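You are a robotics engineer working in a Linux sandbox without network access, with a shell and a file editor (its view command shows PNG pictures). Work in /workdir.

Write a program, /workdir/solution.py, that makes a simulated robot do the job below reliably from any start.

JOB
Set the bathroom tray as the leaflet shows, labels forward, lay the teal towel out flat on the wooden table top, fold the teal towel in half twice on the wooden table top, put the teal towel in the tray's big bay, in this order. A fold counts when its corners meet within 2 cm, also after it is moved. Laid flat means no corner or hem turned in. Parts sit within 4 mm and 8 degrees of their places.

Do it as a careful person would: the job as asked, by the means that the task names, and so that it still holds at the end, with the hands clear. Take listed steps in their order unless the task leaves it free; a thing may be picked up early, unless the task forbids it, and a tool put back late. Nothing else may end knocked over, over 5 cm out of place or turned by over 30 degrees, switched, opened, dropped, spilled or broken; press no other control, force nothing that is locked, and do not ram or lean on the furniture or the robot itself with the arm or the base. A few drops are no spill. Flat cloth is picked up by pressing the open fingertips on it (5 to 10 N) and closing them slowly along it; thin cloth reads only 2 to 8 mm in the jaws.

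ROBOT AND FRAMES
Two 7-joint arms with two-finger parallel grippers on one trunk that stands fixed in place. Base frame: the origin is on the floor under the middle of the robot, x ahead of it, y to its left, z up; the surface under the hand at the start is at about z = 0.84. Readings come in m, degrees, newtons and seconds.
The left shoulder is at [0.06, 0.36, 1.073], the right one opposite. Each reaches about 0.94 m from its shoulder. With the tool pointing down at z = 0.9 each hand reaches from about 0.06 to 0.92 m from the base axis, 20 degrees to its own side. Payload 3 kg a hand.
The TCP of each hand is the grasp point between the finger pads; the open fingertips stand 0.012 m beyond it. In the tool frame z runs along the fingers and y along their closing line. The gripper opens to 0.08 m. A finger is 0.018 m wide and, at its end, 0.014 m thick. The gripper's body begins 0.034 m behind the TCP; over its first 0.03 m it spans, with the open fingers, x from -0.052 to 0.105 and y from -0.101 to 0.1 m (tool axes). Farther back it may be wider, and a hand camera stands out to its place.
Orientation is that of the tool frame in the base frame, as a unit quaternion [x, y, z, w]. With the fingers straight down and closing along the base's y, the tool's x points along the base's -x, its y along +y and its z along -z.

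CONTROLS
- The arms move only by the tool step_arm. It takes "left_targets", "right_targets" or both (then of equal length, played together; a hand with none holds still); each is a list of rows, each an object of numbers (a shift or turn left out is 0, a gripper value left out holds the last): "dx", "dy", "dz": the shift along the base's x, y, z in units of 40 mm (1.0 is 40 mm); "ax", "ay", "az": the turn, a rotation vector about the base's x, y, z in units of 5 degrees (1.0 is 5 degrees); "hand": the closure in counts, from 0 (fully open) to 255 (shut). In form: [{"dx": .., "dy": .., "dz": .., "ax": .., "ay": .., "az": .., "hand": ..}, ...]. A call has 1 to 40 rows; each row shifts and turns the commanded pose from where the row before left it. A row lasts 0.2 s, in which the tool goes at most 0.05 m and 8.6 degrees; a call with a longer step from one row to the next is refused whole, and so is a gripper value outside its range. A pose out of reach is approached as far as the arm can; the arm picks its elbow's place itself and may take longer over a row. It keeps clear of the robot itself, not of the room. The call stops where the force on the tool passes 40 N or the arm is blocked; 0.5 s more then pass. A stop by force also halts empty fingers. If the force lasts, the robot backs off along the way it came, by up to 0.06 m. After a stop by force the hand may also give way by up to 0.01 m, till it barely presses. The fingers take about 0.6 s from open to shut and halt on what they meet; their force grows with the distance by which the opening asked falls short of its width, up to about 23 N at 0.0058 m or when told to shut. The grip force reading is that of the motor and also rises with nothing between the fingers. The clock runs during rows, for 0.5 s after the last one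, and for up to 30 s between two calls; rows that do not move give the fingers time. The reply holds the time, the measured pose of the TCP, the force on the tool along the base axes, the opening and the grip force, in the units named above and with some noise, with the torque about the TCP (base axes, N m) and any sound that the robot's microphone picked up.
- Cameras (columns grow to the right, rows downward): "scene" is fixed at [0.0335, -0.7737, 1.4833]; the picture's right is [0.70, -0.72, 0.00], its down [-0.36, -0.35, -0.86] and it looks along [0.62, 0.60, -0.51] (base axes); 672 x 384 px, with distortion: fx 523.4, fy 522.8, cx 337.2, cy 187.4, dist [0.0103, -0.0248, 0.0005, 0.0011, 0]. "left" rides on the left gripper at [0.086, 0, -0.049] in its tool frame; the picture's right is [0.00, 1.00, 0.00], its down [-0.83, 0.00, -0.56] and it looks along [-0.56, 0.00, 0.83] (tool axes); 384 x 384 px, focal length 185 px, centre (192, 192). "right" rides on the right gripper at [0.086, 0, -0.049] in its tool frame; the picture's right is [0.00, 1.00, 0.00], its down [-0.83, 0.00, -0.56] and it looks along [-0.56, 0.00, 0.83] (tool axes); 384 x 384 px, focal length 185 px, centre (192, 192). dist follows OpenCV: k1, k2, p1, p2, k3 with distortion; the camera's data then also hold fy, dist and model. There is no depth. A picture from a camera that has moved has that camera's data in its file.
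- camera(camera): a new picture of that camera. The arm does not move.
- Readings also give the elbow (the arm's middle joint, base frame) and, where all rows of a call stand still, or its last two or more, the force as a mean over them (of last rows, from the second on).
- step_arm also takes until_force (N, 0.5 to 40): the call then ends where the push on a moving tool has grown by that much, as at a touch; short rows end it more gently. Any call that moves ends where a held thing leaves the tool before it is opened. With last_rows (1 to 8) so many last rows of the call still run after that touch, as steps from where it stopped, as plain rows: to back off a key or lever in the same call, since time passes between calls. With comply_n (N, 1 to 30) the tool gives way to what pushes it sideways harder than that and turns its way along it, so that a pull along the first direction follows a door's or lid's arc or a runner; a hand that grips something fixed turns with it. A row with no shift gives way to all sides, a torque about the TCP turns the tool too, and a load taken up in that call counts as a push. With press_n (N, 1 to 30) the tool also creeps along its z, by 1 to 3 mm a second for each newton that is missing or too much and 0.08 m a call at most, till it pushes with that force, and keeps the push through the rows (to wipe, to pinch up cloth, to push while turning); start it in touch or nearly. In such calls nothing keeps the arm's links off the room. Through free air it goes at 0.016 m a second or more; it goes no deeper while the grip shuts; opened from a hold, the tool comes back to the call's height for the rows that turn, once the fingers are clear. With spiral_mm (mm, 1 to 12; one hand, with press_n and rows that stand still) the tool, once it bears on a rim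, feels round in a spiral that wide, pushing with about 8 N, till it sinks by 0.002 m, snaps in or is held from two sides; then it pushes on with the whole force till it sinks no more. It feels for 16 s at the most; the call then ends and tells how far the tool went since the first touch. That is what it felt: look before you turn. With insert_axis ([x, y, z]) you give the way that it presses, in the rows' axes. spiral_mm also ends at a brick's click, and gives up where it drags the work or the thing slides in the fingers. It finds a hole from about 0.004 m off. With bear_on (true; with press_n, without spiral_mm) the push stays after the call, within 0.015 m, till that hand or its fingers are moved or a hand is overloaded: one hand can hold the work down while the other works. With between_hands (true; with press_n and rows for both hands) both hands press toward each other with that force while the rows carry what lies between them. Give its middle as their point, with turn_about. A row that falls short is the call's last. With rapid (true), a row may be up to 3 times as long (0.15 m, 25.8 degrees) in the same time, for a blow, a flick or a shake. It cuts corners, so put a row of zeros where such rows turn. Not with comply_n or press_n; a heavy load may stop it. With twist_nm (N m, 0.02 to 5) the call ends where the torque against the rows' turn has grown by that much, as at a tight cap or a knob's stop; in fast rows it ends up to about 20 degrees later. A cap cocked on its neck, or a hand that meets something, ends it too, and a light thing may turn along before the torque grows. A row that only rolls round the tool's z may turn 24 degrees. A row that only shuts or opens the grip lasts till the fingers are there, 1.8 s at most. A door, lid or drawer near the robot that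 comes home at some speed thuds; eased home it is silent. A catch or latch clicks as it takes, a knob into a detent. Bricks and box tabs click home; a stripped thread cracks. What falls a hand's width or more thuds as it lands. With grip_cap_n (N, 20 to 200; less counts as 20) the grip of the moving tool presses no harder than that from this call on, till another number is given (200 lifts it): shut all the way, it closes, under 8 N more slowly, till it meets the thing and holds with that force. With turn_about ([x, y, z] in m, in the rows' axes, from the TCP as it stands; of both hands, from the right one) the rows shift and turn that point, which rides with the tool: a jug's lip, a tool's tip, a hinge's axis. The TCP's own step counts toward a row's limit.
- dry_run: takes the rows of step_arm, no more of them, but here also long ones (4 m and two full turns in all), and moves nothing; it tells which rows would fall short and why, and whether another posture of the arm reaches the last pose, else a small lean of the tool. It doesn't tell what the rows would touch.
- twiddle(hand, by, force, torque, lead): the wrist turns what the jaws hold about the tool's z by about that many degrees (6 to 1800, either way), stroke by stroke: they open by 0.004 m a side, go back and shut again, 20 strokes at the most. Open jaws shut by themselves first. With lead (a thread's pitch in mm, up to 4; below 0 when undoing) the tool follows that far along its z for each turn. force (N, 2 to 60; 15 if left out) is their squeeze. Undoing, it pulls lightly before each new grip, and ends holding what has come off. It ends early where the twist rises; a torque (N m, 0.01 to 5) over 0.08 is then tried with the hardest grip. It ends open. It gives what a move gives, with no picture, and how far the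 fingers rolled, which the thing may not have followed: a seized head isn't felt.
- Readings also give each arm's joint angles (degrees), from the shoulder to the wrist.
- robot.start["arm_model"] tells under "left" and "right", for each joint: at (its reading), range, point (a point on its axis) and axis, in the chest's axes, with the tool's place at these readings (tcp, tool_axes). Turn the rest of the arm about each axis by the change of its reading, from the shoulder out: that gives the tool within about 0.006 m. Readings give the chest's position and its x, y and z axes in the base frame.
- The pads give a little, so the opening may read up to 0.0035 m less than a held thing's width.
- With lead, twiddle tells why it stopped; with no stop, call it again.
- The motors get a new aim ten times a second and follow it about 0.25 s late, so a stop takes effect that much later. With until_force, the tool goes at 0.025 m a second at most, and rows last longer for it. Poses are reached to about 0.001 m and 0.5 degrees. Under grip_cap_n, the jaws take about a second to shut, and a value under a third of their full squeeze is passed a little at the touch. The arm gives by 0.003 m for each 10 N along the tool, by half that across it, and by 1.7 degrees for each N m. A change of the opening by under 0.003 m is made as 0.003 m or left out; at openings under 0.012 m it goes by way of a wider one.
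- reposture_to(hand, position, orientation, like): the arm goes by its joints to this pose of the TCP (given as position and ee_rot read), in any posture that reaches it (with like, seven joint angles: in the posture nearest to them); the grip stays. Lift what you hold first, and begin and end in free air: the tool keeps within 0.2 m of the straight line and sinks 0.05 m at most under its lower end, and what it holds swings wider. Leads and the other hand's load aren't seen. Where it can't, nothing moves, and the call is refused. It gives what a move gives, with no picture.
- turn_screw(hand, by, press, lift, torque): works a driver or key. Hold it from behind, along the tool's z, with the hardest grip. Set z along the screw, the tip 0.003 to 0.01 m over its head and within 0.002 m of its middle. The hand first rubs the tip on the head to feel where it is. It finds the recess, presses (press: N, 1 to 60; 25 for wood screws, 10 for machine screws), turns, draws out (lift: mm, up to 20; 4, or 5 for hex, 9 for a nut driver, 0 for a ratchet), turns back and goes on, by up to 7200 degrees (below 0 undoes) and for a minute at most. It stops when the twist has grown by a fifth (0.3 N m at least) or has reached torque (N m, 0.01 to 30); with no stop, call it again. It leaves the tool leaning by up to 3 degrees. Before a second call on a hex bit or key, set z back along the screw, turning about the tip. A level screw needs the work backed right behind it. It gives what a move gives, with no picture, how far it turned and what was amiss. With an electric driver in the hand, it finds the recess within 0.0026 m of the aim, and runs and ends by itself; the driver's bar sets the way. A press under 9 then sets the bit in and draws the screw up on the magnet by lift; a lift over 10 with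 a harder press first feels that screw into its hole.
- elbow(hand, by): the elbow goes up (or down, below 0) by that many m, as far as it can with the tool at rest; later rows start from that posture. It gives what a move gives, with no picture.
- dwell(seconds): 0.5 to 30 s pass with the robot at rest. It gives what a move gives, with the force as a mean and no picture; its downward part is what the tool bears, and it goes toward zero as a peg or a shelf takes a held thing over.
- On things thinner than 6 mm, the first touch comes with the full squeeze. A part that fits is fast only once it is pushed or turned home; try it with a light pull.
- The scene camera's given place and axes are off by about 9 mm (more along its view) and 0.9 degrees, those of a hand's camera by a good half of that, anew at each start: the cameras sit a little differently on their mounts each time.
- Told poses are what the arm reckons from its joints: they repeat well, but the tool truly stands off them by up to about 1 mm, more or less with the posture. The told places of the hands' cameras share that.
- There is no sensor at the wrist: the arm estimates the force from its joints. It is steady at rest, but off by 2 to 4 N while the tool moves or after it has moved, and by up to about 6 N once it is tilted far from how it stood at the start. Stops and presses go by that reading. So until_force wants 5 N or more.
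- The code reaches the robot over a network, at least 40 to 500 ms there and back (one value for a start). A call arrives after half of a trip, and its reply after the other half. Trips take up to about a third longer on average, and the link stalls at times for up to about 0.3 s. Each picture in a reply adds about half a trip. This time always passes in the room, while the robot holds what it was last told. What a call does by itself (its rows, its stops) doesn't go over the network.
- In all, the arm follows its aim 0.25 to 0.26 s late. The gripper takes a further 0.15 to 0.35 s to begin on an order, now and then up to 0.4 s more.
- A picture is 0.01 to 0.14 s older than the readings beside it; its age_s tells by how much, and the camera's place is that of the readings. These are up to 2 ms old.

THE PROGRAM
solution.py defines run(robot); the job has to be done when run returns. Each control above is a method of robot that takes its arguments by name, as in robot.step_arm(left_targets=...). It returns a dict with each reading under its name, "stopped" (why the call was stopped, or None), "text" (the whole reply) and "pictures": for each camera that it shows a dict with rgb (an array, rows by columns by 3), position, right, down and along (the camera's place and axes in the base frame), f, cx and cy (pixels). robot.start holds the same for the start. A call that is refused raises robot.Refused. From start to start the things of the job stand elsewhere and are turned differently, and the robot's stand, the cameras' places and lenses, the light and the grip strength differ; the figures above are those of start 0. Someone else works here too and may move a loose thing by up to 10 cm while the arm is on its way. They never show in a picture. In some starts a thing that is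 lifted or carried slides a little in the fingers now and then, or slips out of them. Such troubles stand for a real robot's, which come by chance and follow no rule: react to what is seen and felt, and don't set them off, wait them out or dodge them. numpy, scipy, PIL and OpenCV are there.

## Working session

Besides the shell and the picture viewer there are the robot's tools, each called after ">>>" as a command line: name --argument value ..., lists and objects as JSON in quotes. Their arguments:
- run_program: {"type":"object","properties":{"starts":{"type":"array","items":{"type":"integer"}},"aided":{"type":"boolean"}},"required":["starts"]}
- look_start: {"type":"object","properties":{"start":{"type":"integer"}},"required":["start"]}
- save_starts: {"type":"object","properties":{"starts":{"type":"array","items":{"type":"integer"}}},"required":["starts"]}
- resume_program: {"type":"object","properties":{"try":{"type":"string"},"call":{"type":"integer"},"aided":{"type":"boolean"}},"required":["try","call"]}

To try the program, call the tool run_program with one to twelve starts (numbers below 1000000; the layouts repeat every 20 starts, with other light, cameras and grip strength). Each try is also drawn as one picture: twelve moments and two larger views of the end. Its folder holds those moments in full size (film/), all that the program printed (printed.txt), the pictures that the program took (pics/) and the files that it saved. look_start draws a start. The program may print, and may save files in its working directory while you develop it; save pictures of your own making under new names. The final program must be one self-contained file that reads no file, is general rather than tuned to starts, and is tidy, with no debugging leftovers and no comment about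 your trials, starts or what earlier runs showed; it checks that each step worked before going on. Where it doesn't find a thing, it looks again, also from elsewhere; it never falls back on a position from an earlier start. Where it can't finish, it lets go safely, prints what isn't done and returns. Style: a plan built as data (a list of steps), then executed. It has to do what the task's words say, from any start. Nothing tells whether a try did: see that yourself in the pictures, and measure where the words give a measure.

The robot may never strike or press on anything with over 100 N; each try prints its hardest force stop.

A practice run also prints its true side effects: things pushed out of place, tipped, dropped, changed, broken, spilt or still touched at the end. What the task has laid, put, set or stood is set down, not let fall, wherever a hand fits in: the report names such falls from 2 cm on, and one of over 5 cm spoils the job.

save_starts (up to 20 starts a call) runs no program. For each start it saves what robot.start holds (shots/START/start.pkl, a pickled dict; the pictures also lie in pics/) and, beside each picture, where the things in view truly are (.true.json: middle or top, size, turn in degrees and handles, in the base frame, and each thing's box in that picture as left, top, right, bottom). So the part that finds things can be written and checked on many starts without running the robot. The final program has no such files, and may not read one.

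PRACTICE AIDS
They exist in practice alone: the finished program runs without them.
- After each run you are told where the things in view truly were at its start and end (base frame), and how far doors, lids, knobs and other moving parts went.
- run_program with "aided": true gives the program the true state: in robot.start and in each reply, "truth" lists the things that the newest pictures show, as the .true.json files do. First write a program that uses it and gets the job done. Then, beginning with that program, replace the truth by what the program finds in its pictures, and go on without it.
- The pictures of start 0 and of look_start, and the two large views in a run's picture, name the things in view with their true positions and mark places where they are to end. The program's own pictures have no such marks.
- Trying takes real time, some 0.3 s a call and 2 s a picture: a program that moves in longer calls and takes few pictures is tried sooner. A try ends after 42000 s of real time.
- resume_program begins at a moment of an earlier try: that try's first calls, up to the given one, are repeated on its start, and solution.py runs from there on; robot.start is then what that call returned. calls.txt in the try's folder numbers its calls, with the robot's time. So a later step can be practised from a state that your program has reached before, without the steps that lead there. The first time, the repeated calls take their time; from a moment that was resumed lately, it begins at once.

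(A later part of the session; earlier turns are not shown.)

View /workdir/v/a.png

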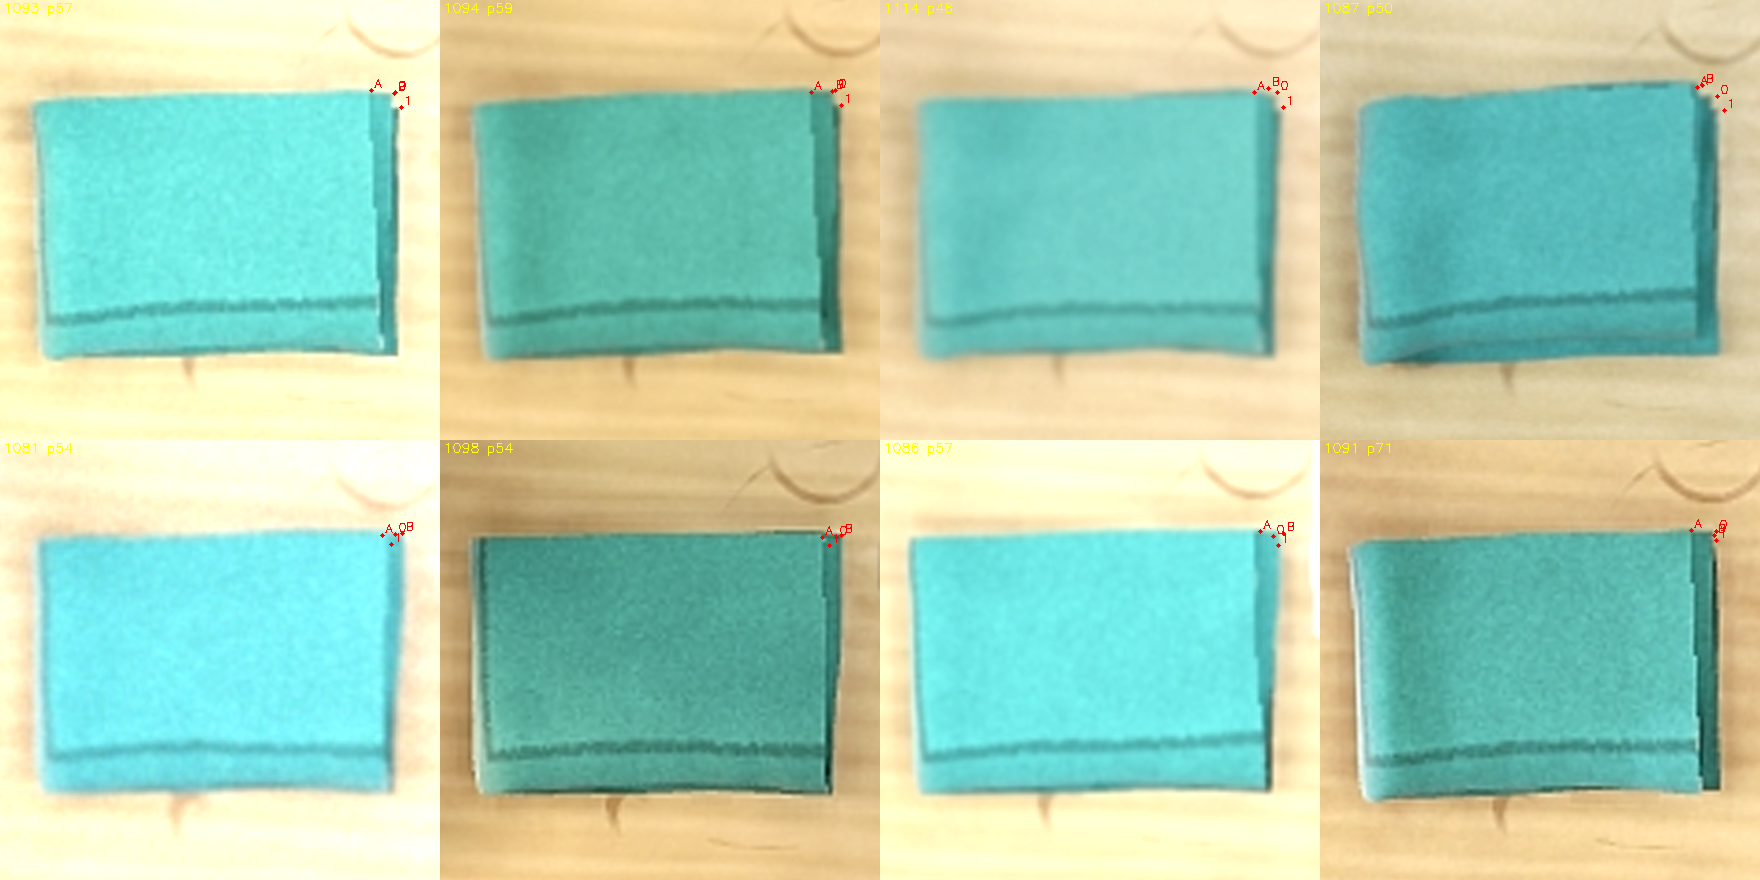

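```bash
cd /workdir; ls; wc -l dev/{core,see,find,room,tray,cloth,towel,main}.py; cat dev/towel.py
```

```text
__pycache__
dev
dev_bak_0430
dev_bak_1200
dev_bak_1320
dev_bak_1515
pics
runs
shots
solution.py
start0
v
   219 dev/core.py
   149 dev/see.py
   383 dev/find.py
   106 dev/room.py
   564 dev/tray.py
   136 dev/cloth.py
   515 dev/towel.py
    63 dev/main.py
  2135 total


# The towel when it lies flat, folded once, folded twice and in the bay.
FLAT = Shape(TOWEL_LENGTH, TOWEL_WIDTH, 0.004, 0.022)
STRIP = Shape(0.413, 0.144, 0.011, 0.019)
PACKET = Shape(0.203, 0.146, 0.016, 0.017)
STOWED = Shape(0.204, 0.145, 0.02, 0.026)
SHOULDER_ROOM = 0.28
# How far inside the far corners the first fold ends, along their hem and across it. It leaves the upper layer short,
# because that layer gains on the lower one in the second fold.
FIRST_FOLD_ENDS = {"left": (0.061, 0.0385), "right": (0.048, 0.0335)}
# The ways of the hands: how far along, and how high over the table.
DRAG_ARC = ((0.04, 0.395), (0.13, 0.375), (0.20, 0.335), (0.28, 0.27), (0.33, 0.21))
LAY_ARC = ((-0.036, 0.3), (-0.036, 0.225), (0.055, 0.222), (0.125, 0.2), (0.195, 0.155), (0.25, 0.09), (0.28, 0.027))
# The same, by shares of the whole way.
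FIRST_FOLD_ARC = ((0.1, 0.06), (0.45, 0.135), (0.6, 0.13), (0.9, 0.06), (1.0, 0.03))
SECOND_FOLD_ARC = ((0.08, 0.06), (0.42, 0.17), (0.6, 0.165), (0.9, 0.08), (1.0, 0.045))
# The ways with the folded towel: how far toward its fold, and how high.
LIFT_ARC = ((0.01, 0.06), (0.03, 0.1), (0.1, 0.18), (0.13, 0.26))
STOW_ARC = ((0.22, 0.25), (0.22, 0.18), (0.15, 0.16), (0.1, 0.11), (0.06, 0.055), (0.04, 0.034), (0.0, 0.032))
# It is drawn this far past the bay's middle, and swings this far in behind the hand.
STOW_LEAD, STOW_SWING = 0.008, 0.01


@dataclass(frozen=True)
class Bite:
    """How the fingers take so many layers of the towel at a hem."""
    depth: float  # of the inner finger from the hem
    gap: float  # of the outer finger from the hem
    step: float  # how much higher the inner finger stands
    skim: int  # for how many eighths of its stroke the outer finger stays down on the table
    press: float
    thinnest: float  # the least opening at which they hold all the layers


ONE_LAYER = Bite(0.038, 0.012, 0.0, 0, 8.0, 0.0022)
TWO_LAYERS = Bite(0.047, 0.007, 0.007, 4, 11.0, 0.0068)
FOUR_LAYERS = Bite(0.07, 0.004, 0.0178, 3, 18.0, 0.0118)


@dataclass
class Pinch:
    """Where the open fingers are pressed on the cloth, which may lie higher by the doubt. A ploughing pinch keeps its inner finger still."""
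    pose: np.ndarray
    opening: float
    plough: np.ndarray = None
    bite: Bite = ONE_LAYER
    doubt: float = 0.0

    def rows(self, share):
        """The rows in which the fingers come to bear and shut, from this share of their opening on.

        The lower one skims the table till it has reached the cloth."""
        steps = 4 if self.plough is None else 8
        stroke, slope, rows = self.opening / steps, abs(tool_axes(self.pose)[2, 1]), [{}] * (1 + round(self.doubt / 0.002))
        for k in range(min(round((1.0 - share) * steps) + 1, steps), steps + 1):
            shift = np.array([0.0, 0.0, -slope / 2]) if self.plough is None else self.plough / 2 - (0.0, 0.0, slope * (k <= self.bite.skim))
            rows.append(Arms.row(self.pose, shifted(self.pose, *(shift * stroke))) | {"hand": counts(self.opening - k * stroke)})
        return [*rows, {}, {}]


@dataclass
class Grasp:
    """How both hands take the towel: their pinches and the corners by which these are aimed."""
    pinches: dict
    tips: dict
    twist: float = 0.0  # of the left hand against the line between the tips
    short: bool = False  # whether that line is a short hem

    def is_like(self, other):
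        return other is not None and all(np.linalg.norm(self.pinches[hand].pose[:2] - other.pinches[hand].pose[:2]) < 0.06 for hand in HANDS)


def on_table(p, opening):
    """The pose at which the open fingertips stand about this place, the lower one just over the table."""
    across, closing, along = tool_axes(p).T
    depth = FINGERTIP * abs(along[2]) + 0.009 * abs(across[2]) + (opening / 2 + 0.01) * abs(closing[2])
    return shifted(p, *(-FINGERTIP * along[:2]), TABLE + 0.0032 + depth - p[2])


def crowds(hand, p):
    """Whether the wrist comes close to the other arm's shoulder at this pose."""
    return np.linalg.norm((backed(p, 0.207)[:3] - SHOULDER[other_than(hand)])[:2]) < SHOULDER_ROOM


def eased(hand, p, along):
    """The pose, brought in reach; where the arm would be cramped by its own shoulder, it leans along this line."""
    p, toward = p.copy(), along * np.sign(along @ (SHOULDER[hand] - p[:3])[:2])
    for _ in range(18):
        if wrist_distance(hand, p) < WRIST_NEAR + 0.022:
            p[4:] += toward
    return in_reach(hand, p)


def corner_pinch(hand, corner, sense, yaw, lean=0.0):
    """A pinch across the hem that runs ahead of the corner (sense 1) or behind it (-1), at about this yaw."""
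    along = corner.ahead if sense > 0 else corner.behind
    narrow = np.clip(corner.ahead @ corner.behind, 0.0, 0.5)
    xy = corner.xy + (0.026 + 0.02 * narrow) * along + (0.013 - 0.005 * narrow) * sense * left_of(along)
    p = pose(xy, TABLE + 0.02, yaw + wrap(heading(along) - yaw, 180.0), lean * along)
    for _ in range(12):
        if crowds(hand, in_reach(hand, p)):
            p[4:] -= along * np.sign(along[0])
    return Pinch(on_table(eased(hand, p, along), 0.047), 0.047)


def top_pinch(hand, xy, yaw):
    """A pinch with both fingers on the cloth, which takes only its top layer."""
    return Pinch(on_table(in_reach(hand, pose(xy, TABLE + 0.02, yaw)), 0.04), 0.04, doubt=0.02)


def hem_pinch(hand, hem, inward, yaw, bite):
    """A pinch with one finger on the table outside the hem and the other on top of the layers."""
    opening = bite.depth + bite.gap
    tilt = math.degrees(math.asin(bite.step / (opening + 0.014)))
    p = pose(hem + inward * (bite.depth - bite.gap) / 2, TABLE + 0.02, yaw, inward * tilt)
    p = on_table(eased(hand, p, left_of(inward)), opening)
    closing = tool_axes(p)[:, 1]
    return Pinch(p, opening, closing * np.sign(closing[:2] @ inward), bite)


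def hem_grasp(left, right, sense, short):
    """The grasp on the corners of a hem. The left hand pinches across the long hem, which it holds to the end, if it can do so upright."""
    direction, twist = heading(right.xy - left.xy), 90.0 * short
    pinches = {"left": corner_pinch("left", left, -sense if short else sense, direction + twist),
               "right": corner_pinch("right", right, -sense, direction + 180.0, 18.0 * short)}
    if short and abs(tool_axes(pinches["left"].pose)[2, 1]) > 0.1:
        pinches["left"], twist = corner_pinch("left", left, sense, direction, 18.0), 0.0
    return Grasp(pinches, {"left": left.xy, "right": right.xy}, twist, short)


def fold_grasp(left, right):
    """The grasp on the near hem of the flat towel, a little inside its corners."""
    along, tips = unit(right - left), {"left": left, "right": right}
    return Grasp({hand: hem_pinch(hand, tip + SIDE[hand] * 0.05 * along, left_of(along), heading(along) + 180.0 * (hand == "right"), ONE_LAYER)
                  for hand, tip in tips.items()}, tips)


def top_grasp(cloth, left, right):
    """The grasp on the top layer just inside any two tips."""
    direction = heading(right.xy - left.xy)
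    return Grasp({"left": top_pinch("left", cloth.spot_near(left.xy), direction),
                  "right": top_pinch("right", cloth.spot_near(right.xy), direction + 180.0)}, {})


def arc(hand, start, end, shape):
    """Poses from one to the other at the heights of the shape."""
    return [in_reach(hand, pose(p, TABLE + z, p[3], p[4:])) for p, z in ((start + (end - start) * t, z) for t, z in shape)]


class TowelFolder:
    """Lays the towel out beside the tray, with its long side across the robot, folds it and puts it in the bay."""

    def __init__(self, arms, eyes, setter):
        self.arms, self.eyes, self.setter = arms, eyes, setter
        self.front = None
        self.view = None
        self.twists = {}
        self.last_grasp = None
        self.misses = self.tows = 0

    # Seeing

    @property
    def side(self):
        """The y of the tray's side that faces the towel."""
        return placed(solid((TRAY_OUTLINE, 0.0)), self.setter.tray)[:, 1].min()

    def cloth(self, shape=FLAT):
        """The towel in the newest view from above, taken to be as high as this shape."""
        x = self.setter.tray[0]
        return Cloth(self.view, Chart((x - 0.3, self.side - 0.75), (x + 0.28, self.side + 0.22), 0.0015), TABLE + shape.height)

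    def look(self, over=None):
        """Clears the hands and looks down on the towel, from other places too till all of it is in sight."""
        x, self.view = self.setter.tray[0], None
        over = np.array([x + 0.06, self.side - 0.24]) if over is None else over
        for _ in range(3):
            self.rise()
            at = (min(over[0] + 0.044, x + 0.17), over[1])
            self.arms.travel({"left": REST["left"], "right": in_reach("right", pose(at, 1.16, 0.0, LOOK_DOWN))}, opening=0.08, rest=1)
            self.view = self.eyes.look("right")
            cloth = self.cloth()
            if cloth.is_whole:
                break
            over = np.array([cloth.outline[:, 0].max() - 0.07, cloth.middle[1]])
        if self.front is None:
            self.front = cloth.table_front()

    def close_look(self, hand, xy, radius):
        return Cloth(self.eyes.look(hand), Chart(xy - radius - 0.06, xy + radius + 0.06, 0.001), TABLE + FLAT.height)

    def is_over_table(self, xy, margin=0.005):
        """Whether the place is on the table's bare front part, at least the margin away from the tray."""
        return self.front + 0.008 < xy[0] < self.front + 0.35 and xy[1] < self.side - margin

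    def tips(self, shape):
        """The towel's corners: near left, near right, far right and far left."""
        return np.array([corner.xy for corner in self.cloth(shape).quad()])

    def lies(self, shape):
        return self.view is not None and self.cloth(shape).has_shape(shape) and all(map(self.is_over_table, self.tips(shape)))

    def lies_flat(self):
        """Whether the towel lies flat, and where the hands can get at its corners to fold it."""
        if not self.lies(FLAT):
            return False
        near_left, near_right, _, far_left = self.tips(FLAT)
        return (np.linalg.norm(far_left - SHOULDER["left"][:2]) < 0.94 and far_left[1] < self.side - 0.025
                and abs(heading(near_right - near_left) + 90.0) < 20.0 and self.allows(fold_grasp(near_left, near_right)))

    def lies_stowed(self):
        if self.view is None:
            return False
        bay, cloth = placed(solid((BAY_OUTLINE, 0.0)), self.setter.tray)[:, :2], self.cloth(STOWED)
        return cloth.has_shape(STOWED) and min(depth_inside(bay, xy) for xy in cloth.outline) > -0.009

    def off_tray(self, pinch):
        """The pose of the pinch, shifted if its fingers would graze the tray's side."""
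        across, closing, _ = np.abs(tool_axes(pinch.pose)[1])
        over = pinch.pose[1] + closing * (pinch.opening / 2 + 0.024) + across * 0.011 - self.side
        return shifted(pinch.pose, dy=-over) if 0.0 < over < 0.02 else pinch.pose

    def has_room(self, hand, pinch):
        """Whether the hand can get to this pinch without meeting the table, the tray or the leaflet behind the towel."""
        p, table = self.off_tray(pinch), block((self.front + 0.5, self.side, TABLE - 0.1, 0.0), (1.0, 2.0, 0.1))
        leaflet = block((self.front + 0.53, self.side - 0.385, TABLE, 0.0), (0.2, 0.44, 0.11))
        return (p[0] > self.front + 0.015 and np.linalg.norm(p[4:]) < 36.0 and reachable(hand, p) and pose_clearance(p, HAND_BODY, [table]) > 0.003
                and pose_clearance(p, hand_points(pinch.opening), [leaflet, *self.setter.blocks()]) > 0.002)

    def allows(self, grasp):
        return all(self.has_room(hand, pinch) for hand, pinch in grasp.pinches.items())

    # Handling

    def rise(self, hands=HANDS):
        low = {hand: self.arms.pose(hand) for hand in hands if self.arms.pose(hand)[2] < 0.99}
        if low:
            self.arms.move({hand: in_reach(hand, shifted(p, max(0.3 - p[0], 0.0), 0.0, 1.02 - p[2])) for hand, p in low.items()})

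    def hover(self, pinches):
        """Brings the open hands over their pinches."""
        ways = {hand: [in_reach(hand, shifted(pinch.pose, dz=z)) for z in (0.17, 0.06)] for hand, pinch in pinches.items()}
        self.arms.travel(ways, opening=next(iter(pinches.values())).opening, rest=1)
        for hand, way in ways.items():
            self.arms.check(hand, way[-1])

    def aim(self, pinches, tips):
        """Hovers, and shifts each pinch by as much as its corner turns out to lie elsewhere."""
        self.hover(pinches)
        for hand, tip in tips.items():
            pinches[hand].pose[:2] += self.close_look(hand, tip, 0.015).tip_offset(tip)

    def take_end(self, tip, hem, inward, bite):
        """The right hand pinches all layers of the folded towel near this tip, with one finger just outside the outermost."""
        pinch = hem_pinch("right", hem, inward, wrap(heading(inward) + 90.0, 180.0), bite)
        self.hover({"right": pinch})
        cloth = self.close_look("right", hem, 0.04)
        cloth.tip_offset(tip)
        shift = inward * cloth.hem_offset(hem, inward)
        pinch.pose[:2] += shift
        self.pinch({"right": pinch})
        return hem + shift

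    def pinch(self, pinches):
        """Presses the fingertips on the cloth and closes them slowly."""
        bite = next(iter(pinches.values())).bite
        starts = {hand: backed(self.off_tray(pinch), pinch.doubt) for hand, pinch in pinches.items()}
        self.arms.move({hand: [shifted(start, dz=0.025), start] for hand, start in starts.items()}, step=0.025)
        try:
            self.arms.play({hand: pinch.rows(1.0) for hand, pinch in pinches.items()}, press_n=bite.press)
        except Setback:
            # A hard spot under the closing fingers, or a pleat that slips between them, ends the call early.
            share = min(self.arms.width(hand) / pinch.opening for hand, pinch in pinches.items())
            if share > 0.5:
                self.arms.play({hand: pinch.rows(share) for hand, pinch in pinches.items()}, press_n=0.7 * bite.press)
            else:
                self.arms.grip(pinches, (0.0, 0.0))
        self.check_held(pinches, bite.thinnest)

    def check_held(self, hands, thinnest):
        for hand in hands:
            if not thinnest <= self.arms.width(hand) <= 0.03:
                raise Setback(f"the {hand} hand does not hold the towel as it should")

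    def carry(self, ways, bite=ONE_LAYER, step=0.03):
        """Moves the hands with the towel, which thins a little in the fingers as it hangs."""
        for _ in range(3):
            self.arms.move(ways, step=step)
            self.check_held(ways, 0.8 * bite.thinnest)
            misses = np.max([[self.arms.miss(hand, p)[0] for p in way] for hand, way in ways.items()], 0)
            if misses[-1] <= 0.015:
                return
            for hand in ways:
                self.arms.call("elbow", hand=hand, by=0.1)
            ways = {hand: way[np.argmin(misses):] for hand, way in ways.items()}
        raise Setback("the hands fell short with the towel")

    def release(self, goals, opening):
        """Opens the hands on their way to these poses, so that they stroke the cloth toward its hem and not back from it."""
        ways = {hand: np.linspace(self.arms.pose(hand), goal, 7) for hand, goal in goals.items()}
        self.arms.grip(goals, max(*map(self.arms.width, goals), 0.006) + 0.006)
        self.arms.play({hand: [Arms.row(a, b) | {"hand": counts(opening * share)} for a, b, share in zip(way, way[1:], (0.5, 0.7, 0.9, 1, 1, 1))]
                        for hand, way in ways.items()})

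    def span(self, xy, z, direction, length, inward=0.0, back=0.0):
        """The poses in which the hands hold a hem that runs from the left one, at xy, in this direction."""
        along = towards(direction)
        return tuple(in_reach(hand, pose(xy + along * length * (hand == "right"), z, direction + self.twists[hand],
                                         SIDE[hand] * inward * along - (back, 0.0))) for hand in HANDS)

    def carry_hem(self, spans, step=0.03):
        self.carry(dict(zip(HANDS, zip(*spans))), step=step)

    def hem_in_hand(self):
        """The direction and the distance from the left hand to the right one."""
        reach = (self.arms.pose("right") - self.arms.pose("left"))[:2]
        return heading(reach), np.linalg.norm(reach)

    # Laying flat

    def grasps(self, by_hems):
        """The grasps that the hands have room for: those on hems first, if they are wanted, then those on any two tips far apart."""
        cloth = self.cloth()
        is_open = cloth.area > 0.7 * TOWEL_LENGTH * TOWEL_WIDTH
        pairs = [(flaw, *order) for flaw, first, second in cloth.tip_pairs() for order in ((first, second, 1), (second, first, -1))
                 if self.is_over_table(first.xy, -0.01) and self.is_over_table(second.xy, -0.01)]
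        hems, others = [], []
        for flaw, left, right, sense in pairs:
            direction, chord = heading(right.xy - left.xy), np.linalg.norm(right.xy - left.xy)
            short = chord < TOWEL_WIDTH + 0.025
            if by_hems and flaw < 3.9 and chord > 0.235 and -140.0 < direction < 10.0 and (short or is_open):
                hems.append(hem_grasp(left, right, sense, short))
            if chord > 0.29 and abs(direction + 90.0) < 45.0:
                others.append((flaw / 2 + abs(chord - 0.405) / 0.02, len(others), top_grasp(cloth, left, right)))
        return filter(self.allows, (*hems, *(other[-1] for other in sorted(others))))

    def take(self, grasp):
        for hand in HANDS:
            self.arms.straighten(hand, ELBOW_OUT)
        if crowds("left", grasp.pinches["left"].pose):
            self.arms.travel({"right": in_reach("right", shifted(grasp.pinches["right"].pose, dz=0.17))}, rest=1)
            self.arms.straighten("right", ELBOW_WIDE)
        self.twists = {"left": grasp.twist, "right": 180.0}
        self.aim(grasp.pinches, grasp.tips)
        self.pinch(grasp.pinches)

    def take_corner(self, expected):
        """The right hand looks for a corner near this place and pinches it, while the left one keeps its hold; tells at which yaw."""
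        for radius in (0.09, 0.11, 0.13):
            try:
                self.arms.travel({"right": pose(expected - (0.0, 0.09), 1.05, 45.0)}, opening=0.08, rest=1)
                corners = self.close_look("right", expected, radius).corners()
                for corner, (sense, yaw) in itertools.product(corners, ((1, 0.0), (-1, 90.0))):
                    pinch = corner_pinch("right", corner, sense, yaw)
                    if np.linalg.norm(corner.xy - expected) < radius and self.has_room("right", pinch):
                        self.aim({"right": pinch}, {"right": corner.xy})
                        self.pinch({"right": pinch})
                        return yaw
            except Setback:
                self.arms.grip(["right"], 0.05)
                self.arms.move({"right": shifted(self.arms.pose("right"), dz=0.06)})
        raise Setback("the towel's far corner could not be taken")

    def drag_open(self):
        """With a short hem in the hands: draws the towel out toward the robot and gives the right hand its far left corner."""
        gathered = 0.022 * (self.twists["left"] != 0.0)
        y = self.side - 0.08 - gathered
        far = min(self.front + 0.36, SHOULDER["left"][0] + math.sqrt(0.88 ** 2 - (y - SHOULDER["left"][1]) ** 2))
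        length = TOWEL_WIDTH - 0.057 - gathered / 3

        def at(back, z, direction=-88.0):
            return self.span(np.array([far - back, y]), TABLE + z, direction, length, 15.0)

        direction, held = self.hem_in_hand()
        lifted = self.span(self.arms.pose("left")[:2] + 0.03 * left_of(towards(direction)), 1.0, direction, held, 18.0)
        self.carry_hem([lifted, at(0.12, 0.44, -75.0), at(0.03, 0.44, -85.0)], step=0.04)
        self.carry_hem([at(0.0, 0.43)], step=0.008)
        backs, heights = np.transpose(DRAG_ARC)
        last = far - max(self.front + 0.03, 0.315)
        brush = [at(back, np.interp(back, backs, heights)) for back in (*backs[backs < last - 0.01], last)]
        self.carry_hem([*brush, at(last, 0.05)])
        self.arms.grip(["right"], 0.05)
        self.arms.move({"left": pose((max(far - 0.41, 0.2), y + 0.02), TABLE + 0.025, self.arms.pose("left")[3], (0.0, -15.0)),
                        "right": shifted(self.arms.pose("right"), 0.02, -0.02, 0.06)})
        self.twists = {"left": self.twists["left"] - 90.0, "right": self.take_corner(np.array([far - 0.09, y + 0.03 + gathered]))}

    def hang_and_lay(self):
        """With a long hem in the hands: hangs the towel over the table's front, draws the hem taut and lays it away."""
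        left, right = self.arms.pose("left"), self.arms.pose("right")
        direction, held = self.hem_in_hand()
        hang = np.array([self.front + 0.008, self.side - 0.058])

        def at(x, z, length):
            return self.span(hang + (x, 0.0), TABLE + z, -90.0, length, back=max(0.343 - hang[0] - x, 0.0) * 320)

        if direction > -45.0:
            yaw, ahead = self.twists["right"], shifted(left, max(0.28 - left[0], 0.0), 0.0, 0.02)
            lift = [(left, pose(right[:2] - (0.0, 0.03), 0.98, yaw - 10.0)), (ahead, pose(ahead[:2] + min(held, 0.28) * towards(-45.0), 1.05, yaw - 45.0))]
        else:
            lift = [self.span(np.array([max(left[0] - 0.03, 0.35), left[1]]), 1.0, max(direction, -90.0), min(held, 0.33))]
        turning = self.span(np.array([max(hang[0], 0.36), hang[1]]), 1.18, -70.0, min(held, 0.29))
        self.carry_hem([*lift, turning, at(0.0, 0.34, min(held, 0.30))], step=0.045)
        self.arms.touch({"right": at(0.0, 0.34, 0.38)[1]}, 7, step=0.01)
        length = self.hem_in_hand()[1] - 0.008
        self.carry_hem([at(x, z, length) for x, z in LAY_ARC])
        beyond = {hand: in_reach(hand, shifted(self.arms.pose(hand), 0.04, SIDE[hand] * 0.01)) for hand in HANDS}
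        self.release({hand: shifted(on_table(p, 0.04), dz=0.004) for hand, p in beyond.items()}, 0.04)

    def tow(self):
        """Where no two tips can be taken: draws the towel along the table by one, so that it falls open another way."""
        cloth = self.cloth()
        tips = sorted((corner.xy for corner in cloth.corners()), key=lambda xy: xy[1] - xy[0] / 2)
        spots = [cloth.spot_near((np.clip(x, self.front + 0.04, self.front + 0.32), y)) for x, y in (*tips, cloth.middle)]
        pinches = [pinch for xy in spots if self.has_room("right", pinch := top_pinch("right", xy, 90.0))]
        if not pinches:
            raise Setback("the towel lies where it cannot be taken")
        pinch, self.tows = {"right": pinches[self.tows % len(pinches)]}, self.tows + 1
        self.hover(pinch)
        self.pinch(pinch)
        self.trail("right")

    def trail(self, hand):
        """Lifts the tip that the hand holds, trails the towel across the table from it and lets go."""
        here = self.arms.pose(hand)
        ends = [(0.16, 0.03), (0.14, 0.46)] if hand == "right" else [(0.3, 0.22), (0.05, 0.05)]
        start, end = (pose((self.front + x, self.side - y), 0.0, here[3]) for x, y in ends)
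        way = arc(hand, start, end, ((0.0, 0.44), (0.35, 0.36), (0.75, 0.2), (1.0, 0.03)))
        self.arms.move({hand: [shifted(here, max(0.3 - here[0], 0.0), 0.0, 0.03), *way]}, step=0.03)
        self.arms.grip([hand], 0.05)

    def lay_flat(self):
        """Lifts the towel and lays it out till it is flat. After misses in a row, or a grasp that did not help, it is taken in other ways."""
        for _ in range(6):
            if self.view is None:
                self.look()
            if self.lies_flat():
                self.tows = 0
                return
            grasps = self.grasps(by_hems=self.misses % 4 < 2) if self.misses % 4 < 3 else ()
            grasp = next((grasp for grasp in grasps if not grasp.is_like(self.last_grasp)), None)
            self.misses += 1
            if grasp:
                self.take(grasp)
                if grasp.short:
                    self.drag_open()
                self.hang_and_lay()
            else:
                self.tow()
            self.misses, self.last_grasp = 0, grasp
            self.look()

    # Folding

    def fold_once(self):
        """Both hands take the near corners over to the far ones."""
        near_left, near_right, far_right, far_left = self.tips(FLAT)
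        grasp, along = fold_grasp(near_left, near_right), unit(far_right - far_left)
        self.aim(grasp.pinches, grasp.tips)
        self.pinch(grasp.pinches)
        ways = {}
        for hand, corner in zip(HANDS, (far_left, far_right)):
            start, (inset, short) = self.arms.pose(hand), FIRST_FOLD_ENDS[hand]
            end = corner + SIDE[hand] * inset * along - short * left_of(along)
            *way, last = arc(hand, start, pose(end, 0.0, start[3], start[4:]), FIRST_FOLD_ARC)
            ways[hand] = [*way, shifted(on_table(last, 0.05), dz=0.0148)]
        self.carry(ways)
        self.arms.grip(HANDS, 0.05)
        self.look((far_left + far_right) / 2 - 0.034 * left_of(along))

    def fold_twice(self):
        """The right hand takes the strip's left end over to its right end."""
        near_left, _, far_right, far_left = self.tips(STRIP)
        along = unit(far_right - far_left)
        self.take_end(far_left, far_left + 0.05 * unit(near_left - far_left), along, TWO_LAYERS)
        start = self.arms.pose("right")
        end = pose(far_right - 0.0495 * along - 0.0455 * left_of(along), 0.0, start[3])
        self.carry({"right": arc("right", start, end, SECOND_FOLD_ARC)}, TWO_LAYERS)
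        self.arms.grip(["right"], 0.06)
        # The open fingers pass on over the end, so that it cannot stay rolled back.
        self.arms.move({"right": shifted(self.arms.pose("right"), *(0.07 * along))}, step=0.014)
        self.look(end[:2] - 0.04 * along)

    def stow(self):
        """Lifts the folded towel by its open end and draws it over the tray's rim into the bay, which pulls all its layers taut."""
        near_left, near_right, far_right, far_left = tips = self.tips(PACKET)
        inward, across = unit(near_left + far_left - near_right - far_right), unit(near_right - far_right)
        hems, cloth = [far_right + distance * across for distance in (0.052, 0.06, 0.07)], self.cloth(PACKET)
        hem = next((xy for xy in hems if cloth.is_bare(xy - 0.022 * inward, 0.012)), hems[-1])
        hem = self.take_end(far_right, hem, inward, FOUR_LAYERS)
        start, bay = self.arms.pose("right"), self.setter.on_tray((*BAY_OUTLINE.mean(0), TRAY_FLOOR, 180.0))
        turn = wrap(bay[3] - heading(inward))
        end = bay[:2] + turned(hem + (FOUR_LAYERS.depth - STOW_LEAD) * inward + STOW_SWING * across - tips.mean(0), turn)
        lift = [pose(start[:2] + back * inward, TABLE + z, start[3]) for back, z in LIFT_ARC]
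        lay = [pose(end + back * towards(bay[3]), bay[2] + z, start[3] + turn) for back, z in STOW_ARC]
        self.arms.move({"right": lift[0]}, step=0.03)
        if self.arms.width("right") < FOUR_LAYERS.thinnest:
            self.release({"right": pose(start[:2] - 0.036 * inward, TABLE + 0.038, start[3])}, 0.05)
            raise Setback("a layer slipped from the fingers")
        self.carry({"right": lift[1:] + lay[:1]}, FOUR_LAYERS)
        self.carry({"right": lay[1:]}, FOUR_LAYERS, step=0.015)
        self.release({"right": shifted(lay[-1], *(-0.036 * towards(bay[3])))}, 0.05)
        self.look(bay[:2])

    def let_go(self):
        """After a setback: sets down on the table what the hands still hold of the towel, and looks at it."""
        holding = [hand for hand in HANDS if 0.0015 < self.arms.width(hand) < 0.025]
        if any(self.arms.pose(hand)[2] > TABLE + 0.07 or self.arms.pose(hand)[0] < self.front for hand in holding):
            hand, other = holding[-1], other_than(holding[-1])
            self.arms.grip([other], 0.05)
            self.rise([other])
            self.setter.go(other, REST[other], 0.05)
            self.trail(hand)
        self.arms.grip(HANDS, 0.06)
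        self.look()
```

```bash
cd /workdir; cat dev/cloth.py dev/main.py
```

```text
TOWEL_LENGTH, TOWEL_WIDTH = 0.412, 0.29
OUTLINE_STEP = 0.002


@dataclass
class Corner:
    """A tip of the towel's outline; its flaw tells how little it looks like a flat corner of the cloth."""
    xy: np.ndarray
    ahead: np.ndarray
    behind: np.ndarray
    index: int
    flaw: float


@dataclass(frozen=True)
class Shape:
    """How the towel should lie: its sides, the height of its outline, and by how much a side may be off."""
    length: float
    width: float
    height: float
    leeway: float


class Cloth:
    """The towel and the table round it, as one view shows them from above."""

    def __init__(self, view, chart, z):
        self.chart = chart
        teal = chart.of(view, view.colour("teal"), z)
        self.seen = np.isfinite(teal)
        self.wood = chart.of(view, view.colour("wood"), TABLE) > 0.5
        self.light = chart.of(view, view.tones[..., 2], z)
        patches = cv2.morphologyEx(np.uint8(teal > 0.5), cv2.MORPH_CLOSE, np.ones((5, 5)))
        contours = cv2.findContours(patches, cv2.RETR_EXTERNAL, cv2.CHAIN_APPROX_NONE)[0]
        contour = max(contours, key=cv2.contourArea, default=None)
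        self.area = 0.0 if contour is None else cv2.contourArea(contour) * chart.cell ** 2
        if self.area < 0.0015:
            raise Setback("the towel was not found")
        ring = ndimage.gaussian_filter1d(chart.place(contour[:, 0, ::-1]), 1.5, axis=0, mode="wrap")
        run = np.cumsum(np.linalg.norm(ring - np.roll(ring, 1, 0), axis=1))
        self.outline = np.array([np.interp(np.arange(0.0, run[-1], OUTLINE_STEP), run, axis, period=run[-1]) for axis in ring.T]).T
        self.inside = chart.mask(self.outline)

    @property
    def middle(self):
        return self.chart.xy[self.inside].mean(0)

    @property
    def is_whole(self):
        """Whether all of the outline was in sight."""
        return not np.any(ndimage.binary_dilation(self.inside, iterations=3) & ~self.seen)

    def near(self, xy, radius):
        return np.linalg.norm(self.chart.xy - xy, axis=2) < radius

    def is_bare(self, xy, radius):
        return self.wood[self.near(xy, radius)].mean() > 0.97

    def table_front(self):
        """The x of the table's front edge."""
        top = (self.wood | self.inside).sum(1) / np.maximum(self.seen.sum(1), 1)
        return self.chart.place((np.argmax(top > 0.5), 0))[0]

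    def corner_at(self, index):
        middles, ways, crook = [], [], 0.0
        for sense in (1, -1):
            side = self.outline.take(index + sense * np.arange(4, 21), 0, mode="wrap")
            middles.append(side.mean(0))
            _, spread, axes = np.linalg.svd(side - middles[-1])
            ways.append(axes[0] * np.sign(axes[0] @ (side[-1] - side[0])))
            crook += spread[1] / math.sqrt(len(side))
        tip = self.outline[index]
        angle = wrap(heading(ways[1]) - heading(ways[0]))
        if 40.0 < angle < 140.0:
            tip = middles[0] + ways[0] * np.linalg.solve(np.c_[ways[0], -ways[1]], middles[1] - middles[0])[0]
        patch = self.near(tip + 0.025 * unit(ways[0] + ways[1]), 0.013) & self.seen
        shading = self.light[patch].std() if patch.any() else 1.0
        flaw = abs(angle - 90.0) / 35 + crook / 0.004 + np.linalg.norm(tip - self.outline[index]) / 0.012 + shading / 0.12
        return Corner(tip, ways[0], ways[1], index, flaw)

    def corners(self):
        """The tips of the outline that are in sight, the likeliest corners first."""
        ahead, behind = (np.roll(self.outline, k, 0) - self.outline for k in (-12, 12))
        bulge = np.sum(ahead[:, ::-1] * [-1, 1] * behind, 1) > 0
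        sharp = np.where(bulge, -np.linalg.norm(ahead - behind, axis=1), -1.0)
        tips = np.flatnonzero((sharp == ndimage.maximum_filter1d(sharp, 25, mode="wrap")) & (sharp > -0.043))
        found = [self.corner_at(index) for index in tips if self.seen[self.near(self.outline[index], 0.008)].all()]
        return sorted(found, key=lambda corner: corner.flaw)

    def tip_pairs(self):
        """The pairs of tips, in their order round the outline, with their flaw: how little they look like the ends of a hem."""
        found = []
        for first, second in itertools.permutations(self.corners(), 2):
            run = (second.index - first.index) % len(self.outline)
            chord = np.linalg.norm(second.xy - first.xy)
            misfit = run * OUTLINE_STEP - chord + abs((TOWEL_WIDTH if chord < TOWEL_WIDTH + 0.025 else TOWEL_LENGTH) - chord)
            if run <= len(self.outline) / 2:
                found.append((first.flaw + second.flaw + misfit / 0.04, first, second))
        return sorted(found, key=lambda pair: pair[0])

    def spot_near(self, xy):
        """The place near this one that lies best inside the outline for both fingers to stand on the cloth."""
        depth = (ndimage.distance_transform_edt(self.inside) * self.chart.cell)[self.inside]
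        spots = self.chart.xy[self.inside]
        distance = np.linalg.norm(spots - xy, axis=1)
        return spots[np.argmax(np.minimum(depth, 0.03) - 0.1 * distance - 3.0 * np.maximum(distance - 0.044, 0.0))]

    def quad(self):
        """The corners of a four-sided outline: near left, near right, far right and far left."""
        turn = wrap(cv2.minAreaRect(np.float32(self.outline * 1000))[2], 90.0)
        return [self.corner_at(int(np.argmax(self.outline @ towards(turn + angle)))) for angle in (135, 225, 315, 45)]

    def has_shape(self, shape):
        """Whether the outline is a rectangle of this size, with no corner or hem turned in or sticking out."""
        tips = np.array([corner.xy for corner in self.quad()])
        sides = np.sort(np.linalg.norm(tips - np.roll(tips, 1, 0), axis=1))
        bow = max(abs(depth_inside(tips, xy)) for xy in self.outline)
        error = np.abs(sides - np.repeat([shape.width, shape.length], 2)).max()
        return error < shape.leeway and bow < 0.018 and self.area > 0.9 * shape.length * shape.width

    def tip_offset(self, xy):
        """How far from this place the tip lies that was seen there; none for a tip too blunt to be told again."""
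        if np.linalg.norm(self.outline - xy, axis=1).min() > 0.02:
            raise Setback("the towel's corner is not where it should be")
        offsets = (corner.xy - xy for corner in self.corners())
        return next((offset for offset in offsets if np.linalg.norm(offset) < 0.015), np.zeros(2))

    def hem_offset(self, xy, inward):
        """How far inward of this place the outline passes."""
        along, aside = ((self.outline - xy) @ np.c_[inward, left_of(inward)]).T
        near = along[(np.abs(aside) < 0.012) & (np.abs(along) < 0.03)]
        if not len(near):
            raise Setback("the towel's hem is not where it should be")
        return near.min()


LEAFLET_ORDER = (ORANGE, GREEN, PINK, DISH, SOAP, MUG, COVER)


@dataclass
class Step:
    """A step of the job: how it is done, whether its result holds, and how the hands come free after a setback."""
    name: str
    do: Callable
    holds: Callable
    recover: Callable
    tries: int


def make_plan(setter, folder):
    return [
        Step("find the tray and its parts", setter.survey, setter.knows_all, setter.let_go, 4),
        *(Step(f"set the {part.name}", partial(setter.set, part), partial(setter.is_seated, part), setter.recover, 5) for part in LEAFLET_ORDER),
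        Step("check the tray", partial(setter.check, LEAFLET_ORDER), lambda: setter.checked, setter.recover, 4),
        Step("lay the towel flat", folder.lay_flat, folder.lies_flat, folder.let_go, 8),
        Step("fold the towel once", folder.fold_once, partial(folder.lies, STRIP), folder.let_go, 5),
        Step("fold the towel again", folder.fold_twice, partial(folder.lies, PACKET), folder.let_go, 5),
        Step("put the towel in the bay", folder.stow, folder.lies_stowed, folder.let_go, 5),
    ]


def execute(plan):
    """Does the steps in order and returns those that are left undone.

    After a setback it goes on from the last step whose result still holds."""
    index, shaken = 0, False
    while index < len(plan):
        try:
            if shaken:
                plan[index].recover()
                index, shaken = next((k + 1 for k in range(index, -1, -1) if plan[k].holds()), 0), False
                continue
            plan[index].do()
            if not plan[index].holds():
                raise Setback("it did not come out right")
            print(f"done: {plan[index].name}")
            index += 1
        except Setback as setback:
            print(f"setback: {plan[index].name}: {setback}")
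            plan[index].tries -= 1
            shaken = True
            if plan[index].tries <= 0:
                break
    return plan[index:]


def run(robot):
    arms = Arms(robot)
    eyes = Eyes(arms)
    setter = TraySetter(arms, eyes)
    undone = execute(make_plan(setter, TowelFolder(arms, eyes, setter)))
    for finish in (*(step.recover for step in undone[:1]), setter.park):
        try:
            finish()
        except Setback as setback:
            print(f"setback while clearing the hands: {setback}")
    print("not done: " + ", ".join(step.name for step in undone) if undone else "the job is done")
```

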